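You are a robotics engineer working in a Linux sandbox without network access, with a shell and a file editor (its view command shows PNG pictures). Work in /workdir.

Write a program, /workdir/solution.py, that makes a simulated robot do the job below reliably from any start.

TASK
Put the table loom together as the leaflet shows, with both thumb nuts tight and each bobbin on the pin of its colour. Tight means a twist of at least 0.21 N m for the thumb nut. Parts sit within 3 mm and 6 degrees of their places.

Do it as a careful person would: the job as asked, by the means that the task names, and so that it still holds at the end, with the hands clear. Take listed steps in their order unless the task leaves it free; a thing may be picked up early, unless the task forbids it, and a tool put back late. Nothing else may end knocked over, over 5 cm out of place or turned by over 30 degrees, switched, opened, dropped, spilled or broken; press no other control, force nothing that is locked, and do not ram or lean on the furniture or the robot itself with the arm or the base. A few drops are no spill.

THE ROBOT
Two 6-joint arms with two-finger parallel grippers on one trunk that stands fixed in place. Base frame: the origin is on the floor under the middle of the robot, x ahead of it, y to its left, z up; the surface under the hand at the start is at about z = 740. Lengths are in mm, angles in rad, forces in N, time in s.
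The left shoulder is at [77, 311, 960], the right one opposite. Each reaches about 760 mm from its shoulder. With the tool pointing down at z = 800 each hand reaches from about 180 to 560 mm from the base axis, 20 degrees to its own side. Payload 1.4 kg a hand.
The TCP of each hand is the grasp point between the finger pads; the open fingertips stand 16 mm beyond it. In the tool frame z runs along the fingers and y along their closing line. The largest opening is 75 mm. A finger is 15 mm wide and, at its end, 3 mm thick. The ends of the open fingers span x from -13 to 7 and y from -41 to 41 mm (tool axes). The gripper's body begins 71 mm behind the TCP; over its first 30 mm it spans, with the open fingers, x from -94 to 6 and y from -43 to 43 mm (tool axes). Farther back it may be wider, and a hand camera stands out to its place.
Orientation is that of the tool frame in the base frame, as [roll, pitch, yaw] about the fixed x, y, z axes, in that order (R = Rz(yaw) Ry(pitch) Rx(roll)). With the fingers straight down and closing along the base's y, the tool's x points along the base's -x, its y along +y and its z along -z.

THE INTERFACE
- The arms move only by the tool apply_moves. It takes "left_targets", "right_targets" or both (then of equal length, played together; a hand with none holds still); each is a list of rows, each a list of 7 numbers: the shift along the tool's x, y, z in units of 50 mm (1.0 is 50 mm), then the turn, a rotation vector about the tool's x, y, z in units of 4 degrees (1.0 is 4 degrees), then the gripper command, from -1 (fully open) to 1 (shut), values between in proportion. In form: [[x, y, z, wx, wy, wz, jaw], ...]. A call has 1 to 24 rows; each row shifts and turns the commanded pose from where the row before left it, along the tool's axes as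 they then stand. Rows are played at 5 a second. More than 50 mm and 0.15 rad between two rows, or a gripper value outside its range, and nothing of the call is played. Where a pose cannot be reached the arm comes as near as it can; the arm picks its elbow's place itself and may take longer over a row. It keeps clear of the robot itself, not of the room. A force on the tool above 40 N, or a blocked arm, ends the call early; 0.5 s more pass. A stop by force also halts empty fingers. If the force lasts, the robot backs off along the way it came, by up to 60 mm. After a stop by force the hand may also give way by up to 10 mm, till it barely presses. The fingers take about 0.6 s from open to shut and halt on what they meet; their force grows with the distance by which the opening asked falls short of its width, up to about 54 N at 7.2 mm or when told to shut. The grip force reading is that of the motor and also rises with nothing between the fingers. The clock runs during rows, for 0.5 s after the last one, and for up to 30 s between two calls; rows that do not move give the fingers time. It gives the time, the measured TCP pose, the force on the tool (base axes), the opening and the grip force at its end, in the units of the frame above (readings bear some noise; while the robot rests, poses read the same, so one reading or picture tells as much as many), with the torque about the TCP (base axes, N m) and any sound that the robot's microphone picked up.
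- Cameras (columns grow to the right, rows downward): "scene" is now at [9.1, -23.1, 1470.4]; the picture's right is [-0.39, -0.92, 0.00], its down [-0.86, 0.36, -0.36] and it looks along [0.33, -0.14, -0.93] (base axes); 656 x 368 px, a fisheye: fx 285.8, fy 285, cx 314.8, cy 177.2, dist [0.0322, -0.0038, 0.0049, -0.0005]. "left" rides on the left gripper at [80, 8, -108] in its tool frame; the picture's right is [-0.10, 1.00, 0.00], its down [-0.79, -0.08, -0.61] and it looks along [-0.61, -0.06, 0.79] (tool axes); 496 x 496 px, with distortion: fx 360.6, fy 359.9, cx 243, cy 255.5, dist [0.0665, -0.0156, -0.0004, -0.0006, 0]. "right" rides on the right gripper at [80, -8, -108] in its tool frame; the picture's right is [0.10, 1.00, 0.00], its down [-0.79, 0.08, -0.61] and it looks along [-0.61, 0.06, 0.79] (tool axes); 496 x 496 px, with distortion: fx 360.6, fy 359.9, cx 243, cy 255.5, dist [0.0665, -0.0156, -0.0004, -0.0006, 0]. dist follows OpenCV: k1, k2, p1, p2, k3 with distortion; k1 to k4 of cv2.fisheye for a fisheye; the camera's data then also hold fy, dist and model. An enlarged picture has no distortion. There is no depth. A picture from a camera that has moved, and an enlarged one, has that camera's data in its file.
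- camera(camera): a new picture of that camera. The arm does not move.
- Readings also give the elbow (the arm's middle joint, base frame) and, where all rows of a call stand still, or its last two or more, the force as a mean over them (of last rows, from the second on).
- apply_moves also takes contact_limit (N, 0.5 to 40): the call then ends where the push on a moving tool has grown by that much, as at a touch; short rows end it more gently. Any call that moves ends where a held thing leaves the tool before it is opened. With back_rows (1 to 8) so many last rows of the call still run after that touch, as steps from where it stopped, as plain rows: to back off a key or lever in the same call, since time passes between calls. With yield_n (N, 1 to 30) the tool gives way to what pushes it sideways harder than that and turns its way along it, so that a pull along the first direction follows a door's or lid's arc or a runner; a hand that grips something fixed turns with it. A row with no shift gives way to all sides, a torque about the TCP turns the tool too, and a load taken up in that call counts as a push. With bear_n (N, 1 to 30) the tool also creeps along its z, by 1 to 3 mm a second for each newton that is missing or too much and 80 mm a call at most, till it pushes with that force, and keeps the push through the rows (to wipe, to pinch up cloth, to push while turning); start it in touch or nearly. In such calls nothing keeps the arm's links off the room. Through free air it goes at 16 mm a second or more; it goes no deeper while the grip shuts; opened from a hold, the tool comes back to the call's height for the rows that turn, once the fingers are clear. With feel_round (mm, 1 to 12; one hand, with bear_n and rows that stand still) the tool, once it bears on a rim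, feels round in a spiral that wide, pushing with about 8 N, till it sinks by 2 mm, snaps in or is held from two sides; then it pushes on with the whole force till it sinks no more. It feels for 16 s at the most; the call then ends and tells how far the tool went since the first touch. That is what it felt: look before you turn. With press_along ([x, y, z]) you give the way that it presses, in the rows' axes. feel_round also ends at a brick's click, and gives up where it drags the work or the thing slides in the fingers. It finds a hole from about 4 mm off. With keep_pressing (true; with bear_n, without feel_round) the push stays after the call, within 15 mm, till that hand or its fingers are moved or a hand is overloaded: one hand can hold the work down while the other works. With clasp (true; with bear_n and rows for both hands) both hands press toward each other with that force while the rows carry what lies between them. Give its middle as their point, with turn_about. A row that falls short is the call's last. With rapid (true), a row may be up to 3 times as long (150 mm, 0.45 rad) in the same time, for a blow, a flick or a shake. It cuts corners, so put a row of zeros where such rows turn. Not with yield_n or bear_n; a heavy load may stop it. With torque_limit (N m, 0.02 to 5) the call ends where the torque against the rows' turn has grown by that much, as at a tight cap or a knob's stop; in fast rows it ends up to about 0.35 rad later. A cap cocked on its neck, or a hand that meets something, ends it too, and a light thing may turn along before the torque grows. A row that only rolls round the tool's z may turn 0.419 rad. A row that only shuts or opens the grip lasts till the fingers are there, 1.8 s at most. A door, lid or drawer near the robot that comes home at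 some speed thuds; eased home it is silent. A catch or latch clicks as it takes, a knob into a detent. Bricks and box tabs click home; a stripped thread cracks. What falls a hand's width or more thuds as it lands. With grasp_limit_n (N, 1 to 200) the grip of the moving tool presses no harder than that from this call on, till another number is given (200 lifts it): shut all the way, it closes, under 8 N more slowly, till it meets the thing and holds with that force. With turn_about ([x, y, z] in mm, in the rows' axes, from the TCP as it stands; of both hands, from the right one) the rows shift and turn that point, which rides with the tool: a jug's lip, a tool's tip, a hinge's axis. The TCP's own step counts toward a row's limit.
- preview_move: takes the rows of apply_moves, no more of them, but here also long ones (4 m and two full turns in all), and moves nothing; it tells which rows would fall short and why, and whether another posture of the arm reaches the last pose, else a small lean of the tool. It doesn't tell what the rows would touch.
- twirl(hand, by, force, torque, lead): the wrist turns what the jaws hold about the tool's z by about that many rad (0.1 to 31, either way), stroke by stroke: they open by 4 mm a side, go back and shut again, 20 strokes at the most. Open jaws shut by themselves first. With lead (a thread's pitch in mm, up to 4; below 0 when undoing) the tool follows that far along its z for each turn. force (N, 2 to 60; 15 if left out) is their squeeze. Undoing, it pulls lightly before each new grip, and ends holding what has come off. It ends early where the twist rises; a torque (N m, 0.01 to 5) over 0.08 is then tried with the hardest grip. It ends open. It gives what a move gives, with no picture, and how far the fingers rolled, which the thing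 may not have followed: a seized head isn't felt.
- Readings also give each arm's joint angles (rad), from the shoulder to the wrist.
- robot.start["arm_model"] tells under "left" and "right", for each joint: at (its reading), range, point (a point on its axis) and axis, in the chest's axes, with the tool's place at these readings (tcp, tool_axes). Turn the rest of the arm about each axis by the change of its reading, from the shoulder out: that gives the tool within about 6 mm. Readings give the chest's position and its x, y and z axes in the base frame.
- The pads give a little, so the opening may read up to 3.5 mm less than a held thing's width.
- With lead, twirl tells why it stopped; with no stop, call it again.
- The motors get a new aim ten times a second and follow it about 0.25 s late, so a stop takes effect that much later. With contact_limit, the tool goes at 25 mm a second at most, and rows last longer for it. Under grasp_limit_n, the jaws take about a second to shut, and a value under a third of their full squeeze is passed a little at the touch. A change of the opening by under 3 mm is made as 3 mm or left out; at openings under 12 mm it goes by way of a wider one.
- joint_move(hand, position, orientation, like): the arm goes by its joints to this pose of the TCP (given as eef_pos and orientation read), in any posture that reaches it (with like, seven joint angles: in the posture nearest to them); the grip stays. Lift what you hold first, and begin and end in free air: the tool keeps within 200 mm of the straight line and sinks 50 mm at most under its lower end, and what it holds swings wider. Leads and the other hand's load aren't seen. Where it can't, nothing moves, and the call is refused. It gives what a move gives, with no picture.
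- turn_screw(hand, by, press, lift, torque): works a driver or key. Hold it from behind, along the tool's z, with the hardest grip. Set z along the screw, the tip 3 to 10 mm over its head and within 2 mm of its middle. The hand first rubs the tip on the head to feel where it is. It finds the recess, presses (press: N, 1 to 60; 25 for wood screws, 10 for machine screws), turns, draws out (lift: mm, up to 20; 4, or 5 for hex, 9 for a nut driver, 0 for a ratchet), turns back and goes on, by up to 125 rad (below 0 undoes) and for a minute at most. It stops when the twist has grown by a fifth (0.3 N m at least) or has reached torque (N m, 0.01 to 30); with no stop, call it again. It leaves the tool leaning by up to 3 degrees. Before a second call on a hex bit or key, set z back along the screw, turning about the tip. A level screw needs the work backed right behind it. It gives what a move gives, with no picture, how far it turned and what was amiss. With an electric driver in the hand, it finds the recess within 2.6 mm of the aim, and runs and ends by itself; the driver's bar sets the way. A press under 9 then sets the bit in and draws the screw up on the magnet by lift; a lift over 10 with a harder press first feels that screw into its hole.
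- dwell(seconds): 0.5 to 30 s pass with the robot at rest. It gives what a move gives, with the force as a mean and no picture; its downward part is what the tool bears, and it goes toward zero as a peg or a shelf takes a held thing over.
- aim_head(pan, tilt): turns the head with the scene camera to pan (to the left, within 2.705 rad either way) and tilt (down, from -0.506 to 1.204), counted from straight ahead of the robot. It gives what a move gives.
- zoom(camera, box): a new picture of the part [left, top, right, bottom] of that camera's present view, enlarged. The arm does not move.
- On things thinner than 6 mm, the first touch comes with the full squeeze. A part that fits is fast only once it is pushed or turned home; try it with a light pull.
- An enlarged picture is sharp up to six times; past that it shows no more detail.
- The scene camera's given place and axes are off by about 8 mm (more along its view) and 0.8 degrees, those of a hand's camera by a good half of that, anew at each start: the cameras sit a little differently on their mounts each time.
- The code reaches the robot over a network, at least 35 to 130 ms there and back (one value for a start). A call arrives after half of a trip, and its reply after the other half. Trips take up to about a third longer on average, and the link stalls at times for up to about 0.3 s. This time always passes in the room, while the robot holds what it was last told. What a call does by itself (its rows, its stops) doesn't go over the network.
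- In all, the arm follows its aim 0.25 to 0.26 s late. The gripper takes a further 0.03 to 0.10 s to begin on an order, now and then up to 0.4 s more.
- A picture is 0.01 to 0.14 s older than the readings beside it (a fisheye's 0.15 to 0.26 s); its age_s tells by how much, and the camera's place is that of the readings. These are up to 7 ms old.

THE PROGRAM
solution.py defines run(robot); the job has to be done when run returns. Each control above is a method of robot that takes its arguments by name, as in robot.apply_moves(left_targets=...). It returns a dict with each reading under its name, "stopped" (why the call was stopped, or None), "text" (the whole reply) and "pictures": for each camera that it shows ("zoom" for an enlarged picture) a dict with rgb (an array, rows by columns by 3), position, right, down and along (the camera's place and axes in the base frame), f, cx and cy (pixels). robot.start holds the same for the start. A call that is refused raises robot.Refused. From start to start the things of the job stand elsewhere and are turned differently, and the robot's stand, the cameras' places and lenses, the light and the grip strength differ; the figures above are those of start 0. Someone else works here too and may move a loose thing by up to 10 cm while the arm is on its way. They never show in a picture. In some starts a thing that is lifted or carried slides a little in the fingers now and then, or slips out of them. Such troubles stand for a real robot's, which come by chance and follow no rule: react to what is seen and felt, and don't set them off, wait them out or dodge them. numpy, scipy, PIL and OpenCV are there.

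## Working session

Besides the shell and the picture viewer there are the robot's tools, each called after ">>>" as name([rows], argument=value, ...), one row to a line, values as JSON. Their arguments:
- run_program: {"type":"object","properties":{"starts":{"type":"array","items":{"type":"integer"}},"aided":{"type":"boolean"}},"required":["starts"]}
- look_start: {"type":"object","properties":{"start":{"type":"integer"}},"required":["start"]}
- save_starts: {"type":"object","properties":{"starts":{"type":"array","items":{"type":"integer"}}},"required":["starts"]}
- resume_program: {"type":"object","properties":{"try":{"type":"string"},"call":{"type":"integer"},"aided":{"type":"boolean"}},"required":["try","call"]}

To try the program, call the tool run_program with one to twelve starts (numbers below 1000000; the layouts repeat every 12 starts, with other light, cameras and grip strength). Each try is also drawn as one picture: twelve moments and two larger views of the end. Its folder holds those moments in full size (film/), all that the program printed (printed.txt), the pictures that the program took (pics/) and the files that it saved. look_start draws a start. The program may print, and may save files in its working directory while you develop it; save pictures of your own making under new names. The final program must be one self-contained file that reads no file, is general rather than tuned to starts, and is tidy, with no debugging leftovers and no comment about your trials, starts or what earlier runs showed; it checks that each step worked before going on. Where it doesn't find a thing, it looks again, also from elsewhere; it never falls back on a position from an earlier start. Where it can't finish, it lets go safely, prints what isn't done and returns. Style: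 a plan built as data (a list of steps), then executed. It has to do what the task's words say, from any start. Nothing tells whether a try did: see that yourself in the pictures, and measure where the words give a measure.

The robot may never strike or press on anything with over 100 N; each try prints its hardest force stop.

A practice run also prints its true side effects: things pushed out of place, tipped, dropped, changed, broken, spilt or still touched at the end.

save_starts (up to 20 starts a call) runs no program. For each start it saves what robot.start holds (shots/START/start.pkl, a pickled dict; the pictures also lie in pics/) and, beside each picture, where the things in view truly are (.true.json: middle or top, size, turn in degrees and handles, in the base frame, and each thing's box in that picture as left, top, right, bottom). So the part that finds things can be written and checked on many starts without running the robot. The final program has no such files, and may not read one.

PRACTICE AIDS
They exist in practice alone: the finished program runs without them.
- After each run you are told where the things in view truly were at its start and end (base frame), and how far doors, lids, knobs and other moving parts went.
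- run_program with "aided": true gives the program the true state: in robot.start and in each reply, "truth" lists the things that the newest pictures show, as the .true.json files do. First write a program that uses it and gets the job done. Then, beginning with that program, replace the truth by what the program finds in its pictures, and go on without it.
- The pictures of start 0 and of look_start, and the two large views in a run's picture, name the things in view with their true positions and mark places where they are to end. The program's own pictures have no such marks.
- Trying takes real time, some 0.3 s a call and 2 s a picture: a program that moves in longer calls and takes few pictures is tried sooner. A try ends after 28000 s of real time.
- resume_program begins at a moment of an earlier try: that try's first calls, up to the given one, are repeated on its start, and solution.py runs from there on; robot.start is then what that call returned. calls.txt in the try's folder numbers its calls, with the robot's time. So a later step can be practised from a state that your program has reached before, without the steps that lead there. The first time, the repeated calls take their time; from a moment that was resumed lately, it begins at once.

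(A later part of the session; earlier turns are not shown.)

```bash
cd /workdir && cat src/40_kinematics.py src/45_grips.py
```

```text
# ---------------------------------------------------------------------------
# The arm's geometry
# ---------------------------------------------------------------------------

JOINTS = [0, 1, 3, 4, 5, 6]
FINGER_EDGE, FINGER_TIP = 6.3, 15.5


def finger_shape(side):
    """A finger, with its pad in the plane y = 0."""
    s = Shape()
    end, tip, knee, heel = ((FINGER_EDGE, side * y, z) for y, z in ((0, 15.5), (2.6, 15.5), (7.4, -11.2), (21.5, -45)))
    pad = [(-5.9, 0, 15.5), (-27.2, side * 0.5, -10), (-42.3, side * 1.5, -28)]
    s.line(tip, knee, EX, dark=-side * EY)
    s.line(knee, heel, EX, dark=-side * EY)
    s.line(end, tip, EX, dark=-EZ, weight=3, trim=0.7)
    s.line(end, pad[0], -side * EY, dark=-EZ)
    s.line(pad[0], pad[1], -side * EY, dark=EX, weight=0.5)
    s.line(pad[1], pad[2], -side * EY, dark=EX, weight=0.5)
    waist = (FINGER_EDGE, side * 0.6, -11.2)
    s.solid([end, tip, knee, waist, *pad[:2], (-5.9, side * 2.6, 15.5), (-27.2, side * 5, -10)])
    s.solid([knee, heel, waist, *pad[1:], (-42.3, side * 10, -28),
             *itertools.product((FINGER_EDGE, -60), (side * 3, side * 25), (-62,))])
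    return s.finish()


def palm_shape():
    s = Shape()
    s.block((-94, 6), (-46, 46), (-88, -64))
    s.block((0, 12), (-60, 60), (-88, -57))
    s.lathe((-44, 0, 0), EZ, [(-200, 30), (-88, 30)], bare=(0,))
    return s.finish()


def limb_shape(length):
    s = Shape()
    s.lathe((0, 0, 0), EX, [(-35, 45), (length + 35, 45)], bare=(0,))
    return s.finish()


def finger_points():
    """Points on the surface of the finger on the +y side, with its pad in the plane y = 0."""
    points = []
    for z, far, inner, outer in ((FINGER_TIP, -6, 0, 2.6), (10, -10.5, 0, 3.6), (4, -15.5, 0, 4.7), (-3, -21.5, 0, 5.9),
                                 (-11, -28, 0.5, 7.4), (-20, -36, 1, 11), (-29, -43, 1.5, 15), (-38, -54, 2, 18.5),
                                 (-47, -72, 2.5, 22), (-54, -94, 3, 24), (-63, -94, 3, 25)):
        for x in np.linspace(far, FINGER_EDGE, 2 + int((FINGER_EDGE - far) // (7 if z > -30 else 12))):
            points += [(x, inner, z), (x, outer, z)]
    return np.array(points)


def palm_balls(side):
    """Balls (centre and radius) that cover the gripper's body, the camera and its stalk."""
    balls = [(x, y, -76, 12) for x in np.linspace(-84, -4, 6) for y in np.linspace(-46, 46, 7)
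             if x in (-84, -4) or abs(y) == 46 or y == 0]
    balls += [(-44, 0, z, 31) for z in (-110, -135, -160, -185)]
    balls += [(x, side * 8 * (x + 44) / 134, -120, 7) for x in range(-10, 80, 9)]
    balls += [(88, side * 8, -118, 19)]
    return np.array(balls, float)


class Linkage:
    """One arm as its motors read it: a turret, three joints in one plane, a sideways wrist and a roll."""

    def __init__(self, model, chest):
        self.rest = np.array(model['at'])[JOINTS]
        self.limits = np.array(model['range'])[JOINTS]
        self.points = apply(chest, np.array(model['point'])[JOINTS])
        self.axes = unit(np.array(model['axis'])[JOINTS] @ chest[:3, :3].T)
        self.tool = chest @ pose(model['tcp'], Rotation.from_matrix(np.array(model['tool_axes']).T).as_matrix())
        p, a = self.points, self.axes
        wrist = p[4] + a[4] * ((p[5] - p[4]) @ a[4])
        self.wrist = apply(inv(self.tool), wrist)
        out = unit(np.cross(a[1], EZ))
        self.shoulder = np.array([(p[1] - p[0]) @ out, p[1][2]])
        links = np.array([p[2] - p[1], p[3] - p[2], wrist - p[3]])
        self.lengths = np.hypot(links @ out, links[:, 2])
        self.senses = np.sign([a[0][2], 1, 1, 1, a[4] @ out, a[5] @ self.tool[:3, 2]])
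        self.zero = self.rest - self.angles(self.tool[None])[0][0] * self.senses

    def forward(self, q, stretch=(0, 0, 0)):
        """The tool's pose, the joints' places and their axes."""
        m, points, axes = np.eye(4), [], []
        for i, (p, a) in enumerate(zip(self.points, self.axes)):
            if 2 <= i <= 4:
                m = shifted(m, stretch[i - 2] * unit(apply(m, p) - points[-1]))
            points.append(apply(m, p))
            axes.append(m[:3, :3] @ a)
            r = rot(a * (q[i] - self.rest[i]))
            m = m @ pose(p - r @ p, r)
        return m @ self.tool, np.array(points), np.array(axes)

    def angles(self, tools):
        """For many tool poses: geometric joint angles, reach to spare, and balls that cover the arm."""
        x, z = tools[:, :3, 0], tools[:, :3, 2]
        wrist = tools[:, :3, 3] + tools[:, :3, :3] @ self.wrist
        out = unit((wrist - self.points[0]) * (1, 1, 0))
        normal = np.cross(EZ, out)
        sideways = (z * normal).sum(1)
        link = unit(z - sideways[:, None] * normal)
        hinge = np.cross(link, normal)
        upper, fore, short = self.lengths
        end = wrist - short * link
        u, v = ((end - self.points[0]) * out).sum(1) - self.shoulder[0], self.shoulder[1] - end[:, 2]
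        span = np.hypot(u, v)
        bend = np.arccos(np.clip((span ** 2 - upper ** 2 - fore ** 2) / (2 * upper * fore), -1, 1))
        dip = np.arctan2(v, u) - np.arctan2(fore * np.sin(bend), upper + fore * np.cos(bend))
        pitch = np.arctan2(-link[:, 2], (link * out).sum(1))
        angles = np.stack([np.arctan2(out[:, 1], out[:, 0]), dip, bend, pitch - dip - bend,
                           np.arcsin(np.clip(sideways, -1, 1)),
                           np.arctan2((np.cross(-hinge, x) * z).sum(1), (-hinge * x).sum(1))], 1)
        back = -np.cos(dip + bend)[:, None] * out + np.sin(dip + bend)[:, None] * EZ
        balls = [(wrist + 50 * hinge, 38), (end, 45)] + [(end + d * back, 40) for d in (50, 100, 150, 200, 250)]
        return angles, upper + fore - span, np.stack([np.c_[c, np.full(len(c), r)] for c, r in balls], 1)

    def inverse(self, tools):
        angles, spare, balls = self.angles(tools)
        return self.zero + angles * self.senses, spare, balls

    def within(self, q):
        """Joint angles kept off their ends, and the elbow off its straight place."""
        low = self.limits[:, 0] + 0.02
        low[2] = self.zero[2] + 0.27
        return np.clip(q, low, self.limits[:, 1] - 0.02)


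class Calibration:
    """Where the tool truly is at given joint readings: a Kalman filter on the arm's errors, fed by pictures."""
    OFFSETS, SAG, STRETCH, BASE, TOOL, DRIFT, SLACK = np.split(np.arange(36), [6, 9, 12, 18, 24, 30])
    SPREAD = np.r_[[0.015] * 3, [0.03] * 3, [0.006] * 3, [1.5] * 3, 11, 11, 5, [0.9 * DEG] * 3, [1] * 3,
                   [0.6 * DEG] * 3, [0.8] * 3, [0.15 * DEG] * 3, 0.002, [0.0007] * 5]

    def __init__(self, link):
        self.link = link
        self.state, self.cov = np.zeros(36), np.diag(self.SPREAD ** 2)
        self.state[self.SAG] = 0.005
        self.sense = np.zeros(6)    # the way that each joint last went, from -1 to 1

    def predict(self, q):
        """The tool's true pose, and how it moves with the errors (the first six: with the joints)."""
        x = self.state
        tool, points, axes = self.link.forward(q)
        masses = np.array([points[2], points[3], apply(tool, (-44, 0, -120))])
        load = np.array([-np.cross(masses[i - 1:] - points[i], EZ).sum(0) @ axes[i] for i in (1, 2, 3)])
        load /= (900, 550, 190)
        true = q + x[self.OFFSETS] + x[self.SLACK] * self.sense + np.r_[0, x[self.SAG] * load, 0, 0]
        tool, points, axes = self.link.forward(true, x[self.STRETCH])
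        at, frame, none = tool[:3, 3], tool[:3, :3], np.zeros((3, 3))
        joints = np.vstack([np.cross(axes, at - points).T, axes.T])
        links = unit(np.diff(points[1:5], axis=0)).T
        slopes = np.hstack([joints, joints[:, 1:4] * load, np.vstack([links, none]),
                            np.block([[np.eye(3), -skew(at - points[0])], [none, np.eye(3)]]),
                            np.block([[frame, none], [none, frame]]), np.eye(6), joints * self.sense])
        return nudge(tool, slopes[:, 12:30] @ x[12:30]), slopes

    def inverse(self, tools):
        """For many true tool poses: joint readings, reach to spare, room to the joints' ends, and the arm's balls."""
        x, centre = self.state, self.link.points[0]
        base = shifted(turned(np.eye(4), centre, x[self.BASE][3:]), x[self.BASE][:3])
        q, spare, balls = self.link.inverse(inv(base) @ tools @ inv(nudge(np.eye(4), x[self.TOOL])))
        q -= x[self.OFFSETS]
        balls[..., :3] = apply(base, balls[..., :3])
        return q, spare, np.minimum(q - self.link.limits[:, 0], self.link.limits[:, 1] - q).min(1), balls

    def aim(self, goal):
        """The joint readings at which the tool truly has a pose, or comes nearest to it."""
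        q = self.link.within(self.inverse(goal[None])[0][0])
        scale = np.r_[1, 1, 1, 60, 60, 60]
        for _ in range(8):
            tool, slopes = self.predict(q)
            miss, slopes = gap(tool, goal) * scale, slopes[:, :6] * scale[:, None]
            if np.abs(miss).max() < 0.02:
                break
            free = np.ones(6, bool)
            for _ in range(2):
                step = np.linalg.solve((slopes * free).T @ (slopes * free) + 5 * np.eye(6), (slopes * free).T @ miss)
                free &= np.abs(self.link.within(q + step) - q) > 0.5 * np.abs(step) - 1e-9
            q = self.link.within(q + step.clip(-0.2, 0.2))
        return q

    def moved(self, change):
        """What holds only for one place fades as the joints move."""
        keep = np.ones(36)
        keep[self.DRIFT] = 0.95 * np.exp(-np.linalg.norm(change) / 0.8)
        self.state *= keep
        self.cov = self.cov * np.outer(keep, keep) + np.diag((1 - keep ** 2) * self.SPREAD ** 2)

    def forget(self):
        """Trust what was learnt no more than what was known at first."""
        self.cov = np.diag(self.SPREAD ** 2)

    def doubt(self, q):
        slopes = self.predict(q)[1]
        return slopes @ self.cov @ slopes.T + spread(0.1, 0.03)

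    def learn(self, q, seen, cov):
        """Take over a pose and its covariance that a fit has made of the predicted ones."""
        tool, slopes = self.predict(q)
        gain = self.cov @ slopes.T @ np.linalg.inv(self.doubt(q))
        self.cov = self.cov - gain @ (self.doubt(q) - cov) @ gain.T
        self.state = self.state + gain @ gap(tool, seen)


# ---------------------------------------------------------------------------
# Ways to hold each kind of part
# ---------------------------------------------------------------------------

DOWN = np.diag([-1.0, 1.0, -1.0])
PAD_MIDDLE = np.array([-2.0, 0.0, 5.0])
PAD_POINTS = np.array([(x, 0, z) for z in np.arange(14.0, -10, -2.5) for x in np.arange(5, 0.83 * z - 18, -2.5)])
FINGER_POINTS = finger_points()


def tools_apply(tools, points):
    """Points of the tool, for each of many tool poses."""
    return points @ tools[:, :3, :3].transpose(0, 2, 1) + tools[:, None, :3, 3]


def spins(count, axis=EZ):
    return [pose(r=rot(axis * a)) for a in np.arange(count) * 2 * np.pi / count]


class Kind:
    """A kind of part: its shape and weight, the turns that leave it alike, and its grips as tool poses in its frame.

    Each pinch is a turn (degrees) that takes y to its closing line, a width, and places for the pads' middle,
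    with a price for each.
    """

    def __init__(self, shape, weight, alike, pinches):
        self.shape, self.weight, self.alike = SHAPES[shape], weight, np.array(alike)
        grips, widths, prices = [], [], []
        for (turn, width, places), lean in itertools.product(pinches, np.arange(-90, 91, 7.5) * DEG):
            turn = rot(np.multiply(turn, DEG))
            frame = turn @ rot(-EY * lean) @ DOWN
            for x, z, price in places:
                grips.append(pose(turn @ (x, 0, z) - frame @ PAD_MIDDLE, frame))
                widths.append(width)
                prices.append(price)
        grips, widths = np.array(grips), np.array(widths, float)
        across = grips[:, None, :3, 1] * widths[:, None, None] / 2
        pads, fingers = tools_apply(grips, PAD_POINTS), tools_apply(grips, FINGER_POINTS[::2] * (1, 0, 1))
        palm = palm_balls(0)
        touch = np.min([(self.distance(pads + side * (across - unit(across))) < 0).sum(1) for side in (-1, 1)], 0)
        room = np.min([self.distance(fingers + side * (across + 2 * unit(across))).min(1) for side in (-1, 1)], 0)
        keep = (touch >= 8) & (room > 0.3) & ((self.distance(tools_apply(grips, palm[:, :3])) - palm[:, 3]).min(1) > 6)
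        self.grips, self.widths, self.prices = grips[keep], widths[keep], (prices + 14 / np.maximum(touch, 1))[keep]
        spans = (np.linspace(a, b, 2 + int((b - a) // 14)) for a, b in zip(self.shape.low, self.shape.high))
        grid = np.array(list(itertools.product(*spans)))
        self.points = np.vstack([grid[self.shape.distance(grid) < 5], self.shape.corners[::5]])

    def distance(self, points):
        return self.shape.distance(points.reshape(-1, 3)).reshape(points.shape[:-1])


def places(xs, zs, price=0.0, per_mm=0.0):
    return [(x, z, price + per_mm * abs(x)) for x in xs for z in zs]


def kinds():
    square = (0, 0, 0)
    barrel = places((-45, -20, 0, 20), (0, 4), per_mm=0.015)
    plank = (places((-38, -20, 0, 20), (66, 74), per_mm=0.015) + places((-76, -60), (52,), per_mm=0.02)
             + places((-77,), (70,), per_mm=0.02))
    return {
        'side': Kind('side', 1.45, spins(2), [(square, 16, plank)]),
        'heddle': Kind('heddle', 0.55, spins(2), [(square, 10, places((-52, -40, -20, 0), (109,), per_mm=0.01)
                                                   + places((-55,), (80, 95), 0.8))]),
        'roller': Kind('roller', 0.7, [a @ b for a in spins(2) for b in spins(45, EX)],
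                       [(square, 32.6, barrel), (square, 23.4, places((-94, -91, 91, 94), (0, 2.5, 5), 1.0))]),
        ('roller', 'red'): Kind('roller', 0.7, spins(2), [((roll, 0, 0), 32.6, barrel) for roll in range(-40, 41, 10)]),
        'rail': Kind('rail', 0.22, spins(2),
                     [(square, 18, places((-76, -60, -45, -22, 0), (12, 13.5, 15), per_mm=0.015))]),
        'nut': Kind('nut', 0.1, spins(72),
                    [(square, 28.4, places((0,), (15, 16.5)) + places((-3, -6), (15,), per_mm=0.1)),
                     ((180, 0, 0), 28.4, places((0,), (-3.5, -7), 2.0))]),
        'bobbin': Kind('bobbin', 0.15, spins(36), [(square, 27.5, places((0,), (26, 33)))]),
        'comb': Kind('comb', 0.15, spins(2), [(square, 12, places((-13, 0), (28,)))]
                     + [((0, 0, bearing), 19, places((0,), (66, 76), 0.6)) for bearing in range(0, 180, 15)])}


KINDS = kinds()


def way_out(tools):
    """The steepest way by which open fingers slip off what is between them."""
    closing = tools[..., :3, 1]
    return unit(EZ - closing[..., 2:] * closing)


def clearance(balls, things, limit=40.0):
    """The least distance from the table and from things, for each row of balls (centre and radius)."""
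    centres, radii = balls[..., :3].reshape(-1, 3), balls[..., 3].ravel()
    least = np.minimum(centres[:, 2] - TABLE_Z - radii, limit)
    for thing in things:
        own = apply(inv(thing.world), centres)
        near = np.maximum(thing.shape.low - own, own - thing.shape.high).max(1) - radii < least
        if near.any():
            least[near] = np.minimum(least[near], thing.shape.distance(own[near]) - radii[near])
    return least.reshape(balls.shape[:-1]).min(-1)
```

```bash
cd /workdir && cat src/50_arm.py src/60_bench.py
```

```text
# ---------------------------------------------------------------------------
# One arm: moving its true pose, by rows of apply_moves
# ---------------------------------------------------------------------------

OPEN, FULL_GRIP = 75.0, 200


def camera_pose(picture):
    axes = np.array([picture['right'], picture['down'], picture['along']]).T
    return pose(picture['position'], Rotation.from_matrix(axes).as_matrix())


def between(a, b, step, turn):
    """Poses on the straight way from a to b, without a."""
    way = gap(a, b)
    count = max(1, int(np.ceil(max(np.linalg.norm(way[:3]) / step, np.linalg.norm(way[3:]) / turn))))
    return [nudge(a, way * i / count) for i in range(1, count + 1)]


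class Arm:
    STIFFNESS = np.array([80, 80, 80, 10, 10, 10]) * 1000.0             # N mm for each rad that a joint gives
    FRICTION = np.array([0.002, 0.007, 0.005, 0.005, 0.003, 0.003])     # how far each joint trails its command
    RUN_IN = np.array([0.009, 0.012, 0.012, 0.015, 0.012, 0.012])       # the way that it needs to trail steadily

    def __init__(self, robot, name):
        self.robot, self.name = robot, name
        self.side = 1 if name == 'left' else -1
        start = robot.start
        self.link = Linkage(start['arm_model'][name], pose(start['chest position'], np.array(start['chest axes']).T))
        self.calibration = Calibration(self.link)
        self.hand = Node(name, np.eye(4), palm_shape(), margin=2)
        self.fingers = [Node('finger', np.eye(4), finger_shape(side), self.hand, margin=1.3) for side in (-1, 1)]
        self.limbs = [Node('limb', np.eye(4), limb_shape(length), margin=5) for length in self.link.lengths]
        self.q = self.held = self.stopped = None
        self.parked, self.squeeze = False, FULL_GRIP
        self.read(start)
        self.command, self.aim, self.opening = self.reading, self.q, self.width
        self.bias, self.trail = np.zeros(6), np.zeros(6)
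        self.lens = start['pictures'][name]
        self.camera = Node('camera', inv(self.reading) @ camera_pose(self.lens), parent=self.hand)

    @property
    def body(self):
        return [self.hand, *self.fingers, *self.limbs]

    def read(self, reply):
        self.reading = pose(reply[self.name + '_eef_pos'],
                            Rotation.from_euler('xyz', reply[self.name + '_orientation']).as_matrix())
        q = np.array(reply[self.name + '_joint angles'])[JOINTS]
        if self.q is not None:
            self.calibration.moved(q - self.q)
        self.q, self.width, self.stopped = q, reply[self.name + '_width'], reply.get('stopped')
        self.force, self.torque = np.array(reply[self.name + '_force']), np.array(reply[self.name + '_torque'])
        self.hand.local = self.calibration.predict(q)[0]
        for finger, side in zip(self.fingers, (-1, 1)):
            finger.local = pose((0, side * self.width / 2, 0))
        joints = self.link.forward(q)[1]
        for limb, a, b in zip(self.limbs, joints[1:], joints[2:]):
            along, across = unit(b - a), unit(np.cross(b - a, b - joints[0] + EZ))
            limb.local = pose(a, np.array([along, across, np.cross(along, across)]).T)

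    @property
    def aimed(self):
        """The true pose that the arm was last sent to."""
        return self.calibration.predict(self.aim)[0]

    def give(self, q, push):
        """How far the joints give under the held part's weight and a push (force, and torque about the TCP)."""
        tool, points, axes = self.link.forward(q)
        torques = np.cross(axes, tool[:3, 3] - points) @ push[:3] + axes @ push[3:]
        if self.held:
            centre = apply(tool @ self.held.local, self.held.shape.middle)
            torques += np.cross(axes, centre - points)[:, 2] * self.held.kind.weight
        return torques / self.STIFFNESS

    def play(self, path, opening=None, pushes=0.0, steady=False, squeeze=FULL_GRIP):
        """Go through joint angles, with one opening and push for all or one for each. False if the arm was stopped.

        The commands lead each joint by its friction; with steady, that lead stays as it is.
        """
        openings = np.broadcast_to(self.opening if opening is None else opening, len(path))
        targets, last = [], self.command
        for q, width, push in zip(path, openings, np.broadcast_to(pushes, (len(path), 6))):
            for sense in () if steady else (self.trail, self.calibration.sense):
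                sense[:] = np.clip(sense + (q - self.aim) / 0.002, -1, 1)
            target = nudge(self.link.forward(q + self.trail * self.FRICTION + self.give(q, push))[0], self.bias)
            target = target if distance(last, target) > 0.2 else last
            targets += [(m, width) for m in between(last, target, 49, 0.148)]
            last, self.aim = target, q
        self.opening, self.parked = openings[-1], False
        options = {} if squeeze == self.squeeze == FULL_GRIP else {'grasp_limit_n': squeeze}
        self.squeeze = squeeze
        for first in range(0, len(targets), 24):
            rows, passed = [], []
            for target, width in targets[first:first + 24]:
                step = inv(self.command) @ target
                rows.append([*(step[:3, 3] / 50), *(rotvec(step[:3, :3]) / (4 * DEG)), 1 - 2 * width / OPEN])
                passed += between(self.command, target, 1, 0.004)
                self.command = target
            self.read(self.robot.apply_moves(**{self.name + '_targets': np.round(rows, 7).tolist()}, **options))
            if self.stopped:
                nearest = min(passed, key=lambda m: distance(m, self.reading))
                self.command, self.aim = self.reading if 'measured' in self.stopped else nearest, self.q
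                log(f'  STOPPED {self.name}: {self.stopped} F {self.force}')  #DEV
                return False
        return True

    def take_up_lag(self):
        """From here on, lead the commands by what the tool now falls short. False if that is too much for free air."""
        lag = gap(self.link.forward(self.q)[0], self.link.forward(self.aim)[0])
        log('    lag', dg(lag), 'bias', dg(self.bias), 'trail', self.trail)  #DEV
        free = np.linalg.norm(self.bias[:3] + lag[:3]) < 14
        self.bias, self.aim = self.bias + free * lag, self.q
        return free

    def relax(self, openings):
        """Stay where the arm is without pushing, while the fingers go through some openings."""
        self.trail[:] = 0
        return self.play([self.q] * len(openings), openings, steady=True)

    def line(self, *goals, step=25.0, turn=0.1):
        """Joint angles along straight ways through true poses."""
        ends = (self.aimed, *goals)
        return [self.calibration.aim(m) for a, b in zip(ends, ends[1:]) for m in between(a, b, step, turn)]

    def descent(self, goal, up, top, bottom=0.0):
        """Joint angles straight down to a pose, each joint coming from one side so that it trails steadily."""
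        aim = self.calibration.aim
        side = np.sign(aim(shifted(goal, 10 * up)) - aim(goal) - 0.002 * self.trail + 1e-9)
        shares = np.linspace(1, 0, 4 + int((top - bottom) // 14)) ** 1.4
        path = np.array([aim(shifted(goal, up * (bottom + (top - bottom) * share))) for share in shares])
        extra = side * np.maximum(self.RUN_IN - side * (path[0] - path[2]), 0)
        path[:2] += np.outer((1, 0.4), extra)
        return [path[0], *path, path[-1]]

    def balls(self, tools, widths, slack=0.0):
        """For many tool poses: reach to spare, room to the joints' ends, and balls that cover hand and arm."""
        _, spare, room, arm = self.calibration.inverse(tools)
        reach = np.broadcast_to(widths, len(tools))[:, None] / 2 + slack * (FINGER_POINTS[:, 1] > 0)
        fingers = [tools_apply(tools, (FINGER_POINTS + reach[..., None] * EY) * (1, side, 1)) for side in (-1, 1)]
        palm = palm_balls(self.side)
        centres = np.concatenate([*fingers, tools_apply(tools, palm[:, :3]), arm[..., :3]], 1)
        radii = np.r_[np.zeros(len(FINGER_POINTS) * 2), palm[:, 3] + 3, arm[0, :, 3] + 3]
        return spare, room, np.concatenate([centres, np.broadcast_to(radii[:, None], (*centres.shape[:2], 1))], 2)

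    def clearances(self, tools, width, things):
        """For many tool poses: how far the hand, the arm and what they hold are from things."""
        balls = self.balls(tools, width)[2]
        if self.held:
            carried = tools_apply(tools @ self.held.local, self.held.kind.points)
            balls = np.concatenate([balls, np.pad(carried, ((0, 0), (0, 0), (0, 1)))], 1)
        return clearance(balls, things)

    def free_height(self, goal, up, width, things, least):
        """How far over a pose the hand and what it holds are well clear of everything."""
        heights = np.arange(least, 160.0, 4)
        free = self.clearances(np.array([shifted(goal, h * up) for h in heights]), width, things) > 11
        return heights[free.argmax()]

    def prices(self, tools, widths, slack, things, rise):
        """How awkward each tool pose is to work at and to rise from; infinite where it cannot be done."""
        higher, leaving = tools.copy(), tools.copy()
        higher[:, 2, 3] += rise
        leaving[:, :3, 3] += 16 * way_out(tools)
        spare, room = np.min([self.calibration.inverse(t)[1:3] for t in (tools, higher)], 0)
        clear = np.where((spare > 7) & (room > 0.07) & (np.abs(tools[:, 2, 1]) < 0.8) & (tools[:, 2, 2] < 0.2), 8.0, 0)
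        for poses in (tools, leaving):
            able = np.flatnonzero(clear > 0.4)
            for some in np.array_split(able, 1 + len(able) // 300) if len(able) else ():
                balls = self.balls(poses[some], widths[some], slack)[2]
                clear[some] = np.minimum(clear[some], clearance(balls, things, 8.0))
        price = sum(most * np.exp(-np.maximum(margin, 0) / scale)
                    for most, margin, scale in ((4, spare, 14), (3, room, 0.12), (3, clear, 1.5)))
        return np.where(clear > 0.4, price + 0.6 * (1 + tools[:, 2, 2]), np.inf)

    def lifted(self, tool, level):
        """A pose raised to a level, and drawn toward the shoulder where that is out of reach."""
        tool = raised(tool, max(0, level - tool[2, 3]))
        back = unit((self.link.points[0] - tool[:3, 3]) * (1, 1, 0))
        for _ in range(40):
            if self.calibration.inverse(tool[None])[1][0] > 9:
                break
            tool = shifted(tool, 4 * back)
        return tool

    def route(self, goal, things, width):
        """Joint angles that go up, over and down to a true pose, as low as is safe; None if there is no way."""
        start, best = self.aimed, (8.0, None)
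        room = min(0.03, self.calibration.inverse(start[None])[2][0] - 0.03)
        for level in np.arange(min(start[2, 3], goal[2, 3]), 1100, 12):
            ups = [self.lifted(m, level) for m in (start, goal)]
            a, b = self.calibration.inverse(np.array(ups))[0]
            count = 1 + int(max(np.linalg.norm(gap(*ups)[:3]) / 15, np.abs(a - b).max() / 0.05))
            tools = np.array([self.link.forward(q)[0] for q in np.linspace(a, b, count + 1)])
            down = np.array(between(ups[1], goal, 12, 0.1))
            clear = min(self.clearances(tools, width, things).min(), self.clearances(down, width, things).min() + 8)
            if self.calibration.inverse(tools)[2].min() > room and clear > best[0] + 1:
                best = (clear, ups)
                if clear > 24:
                    break
        if best[1] is None:
            return None
        up, over = best[1]
        a, b = self.calibration.aim(up), self.calibration.aim(over)
        count = 1 + int(max(np.linalg.norm(gap(up, over)[:3]) / 38, np.abs(a - b).max() / 0.11,
                            np.linalg.norm(gap(up, over)[3:]) / 0.13))
        down = [self.calibration.aim(m) for m in between(over, goal, 22, 0.1)]
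        return self.line(up, step=35) + [a] + list(np.linspace(a, b, count + 1)[1:]) + [b] + down


# ---------------------------------------------------------------------------
# The bench: where everything is, kept up by pictures
# ---------------------------------------------------------------------------

RESTING = spread((0.6, 0.6, 0.2), (0.15, 0.15, 0.5))
HELD = spread((1.0, 0.3, 1.0), (0.7, 1.5, 0.7))


class Setback(Exception):
    """Something did not go as meant; the step is begun again from what is then seen."""


def fisheye_pixel(picture, point):
    c = apply(inv(camera_pose(picture)), point)
    angle = np.arctan2(np.hypot(*c[:2]), c[2])
    bent = angle * (1 + np.dot(picture['dist'][:4], angle ** np.array([2, 4, 6, 8])))
    return (picture['cx'], picture['cy']) + bent * unit(c[:2]) * (picture['f'], picture['fy'])


class Bench:
    def __init__(self, robot):
        self.robot = robot
        self.arms = [Arm(robot, name) for name in ('left', 'right')]
        self.things, self.fences, self.lost, self.missed = [], [], [], set()
        self.board = self.fisheye = self.head = None
        self.pins = {}

    def other(self, arm):
        return self.arms[arm is self.arms[0]]

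    def blockers(self):
        return self.things + [node for arm in self.arms for node in arm.body]

    def obstacles(self, *but):
        return [thing for thing in self.things if thing not in but] + self.fences

    def lose(self, thing):
        """A thing is no longer where it was thought to be."""
        self.things.remove(thing)
        self.lost.append(thing)

    def raise_head(self):
        self.robot.aim_head(pan=0.0, tilt=0.95)
        self.fisheye = self.robot.camera(camera='scene')['pictures']['scene']

    def zoom(self, camera, lens, middle, half):
        size = np.array(lens['rgb'].shape[1::-1])
        u, v = np.clip(middle, half, size - half).round().astype(int).tolist()
        return self.robot.zoom(camera=camera, box=[u - half, v - half, u + half, v + half])['pictures']['zoom']

    def panorama(self):
        """One sharp picture of the table before the robot, put together from enlarged ones of the head's camera."""
        f, half = 5.2 * self.fisheye['f'], 58
        eye = inv(camera_pose(self.fisheye))
        corners = apply(eye, list(itertools.product(*WORKPLACE, (TABLE_Z, TABLE_Z + 60))))
        corners = f * corners[:, :2] / corners[:, 2:]
        centre, size = -corners.min(0), np.ptp(corners, axis=0).astype(int)
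        total, weights = np.zeros((size[1], size[0], 3), np.float32), np.zeros((size[1], size[0], 1), np.float32)
        for x, y in itertools.product((625, 345), (-480, -165, 165, 480)):
            data = self.zoom('scene', self.fisheye, fisheye_pixel(self.fisheye, (x, y * (x + 900) / 1525, TABLE_Z)), half)
            scale, rgb = f / data['f'], np.float32(data['rgb'])
            warp = np.c_[scale * np.eye(2), centre - scale * np.array([data['cx'], data['cy']])]
            ramps = [np.minimum(np.arange(n), np.arange(n)[::-1]) ** 4.0 for n in rgb.shape[:2]]
            weight = cv2.warpAffine(np.float32(np.outer(*ramps)), warp, tuple(size))[..., None]
            total += weight * cv2.warpAffine(rgb, warp, tuple(size), flags=cv2.INTER_CUBIC)
            weights += weight
        if self.head is None:
            self.head = Node('head', camera_pose(data), cov=spread(8, 0.8))
        rgb = np.uint8((total / np.maximum(weights, 1e-6)).clip(0, 255))
        cv2.imwrite(f"pano_{_T['calls']}.jpg", rgb[..., ::-1], [1, 96]); pickle.dump(dict(f=f, cx=centre[0], cy=centre[1], cam=self.head.local, truth=self.robot.last.get('truth')), open(f"pano_{_T['calls']}.pkl", 'wb'))  #DEV
        return Picture(dict(rgb=rgb, f=f, cx=centre[0], cy=centre[1]), self.head)

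    def shoot(self, arm, point=None, span=150.0):
        """A picture by a hand's camera: all that it sees, or enlarged round a point."""
        size = np.array(arm.lens['rgb'].shape[1::-1])
        middle, half = size / 2, int(size.min()) // 2
        if point is not None:
            c = apply(inv(arm.camera.world), point)
            middle = (arm.lens['cx'], arm.lens['cy']) + arm.lens['f'] * c[:2] / max(c[2], 1)
            half = min(half, int(arm.lens['f'] * span / np.linalg.norm(c)))
        return Picture(self.zoom(arm.name, arm.lens, middle, half), arm.camera)

    def find_mount(self, arm):
        """Measure where a hand's camera sits, from its own fingers."""
        arm.camera.cov = spread(3.5, 0.5)
        fit = Fit([self.shoot(arm)], arm.fingers, [arm.camera], arm.fingers).run()
        show(fit, f'mount {arm.name} {fit.support(*arm.fingers)[0]:.2f}')  #DEV
        return fit.support(*arm.fingers)[0] > 0.6

    def look(self, arm, focus=None, doubt=None, watched=False):
        """Fit the hand, and a part that it holds or is near, to new pictures. False if they do not fit."""
        arms, pictures = [arm], [self.shoot(arm)]
        if watched and self.other(arm).parked:
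            arms.append(self.other(arm))
            pictures.append(self.shoot(arms[1], focus.middle - 25 * EZ))
        for each in arms:
            each.hand.cov = each.calibration.doubt(each.q)
        lead = [arm.hand]
        rest = [thing for thing in self.things if thing is not focus and any(p.shows(thing) for p in pictures)]
        for thing in rest:
            thing.local = thing.anchor
        if focus:
            lead.append(focus)
            usual, focus.cov = focus.cov, focus.cov if doubt is None else doubt
        fit = Fit(pictures, lead[1:] + rest, lead + [a.hand for a in arms[1:]] + rest, self.blockers())
        fit.run(lead=len(lead))
        show(fit, f'look {arm.name} hand {dg(fit.strain()[:6])} rest {np.round(fit.support(*rest), 2)}' + (f' {focus.name} {dg(fit.strain()[6:12])} {np.round(fit.support(focus), 2)}' if focus else '') + ''.join(f' !{t.name} {fit.support(t)[0]:.2f}/{fit.support(t)[1]:.0f}' for t in rest if fit.support(t)[0] < 0.4 and fit.support(t)[1] > 10))  #DEV
        self.missed = {thing for thing in rest if fit.support(thing)[0] < 0.25 and fit.support(thing)[1] > 20}
        good = fit.support(focus)[0] > 0.55 if focus else fit.support(*rest)[0] > 0.45
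        for each in arms if good else ():
            each.calibration.learn(each.q, each.hand.local, fit.cov_of(each.hand))
        if not good:
            fit.place(fit.prior)
        if focus:
            focus.cov, focus.anchor = usual, focus.local
        return good
```

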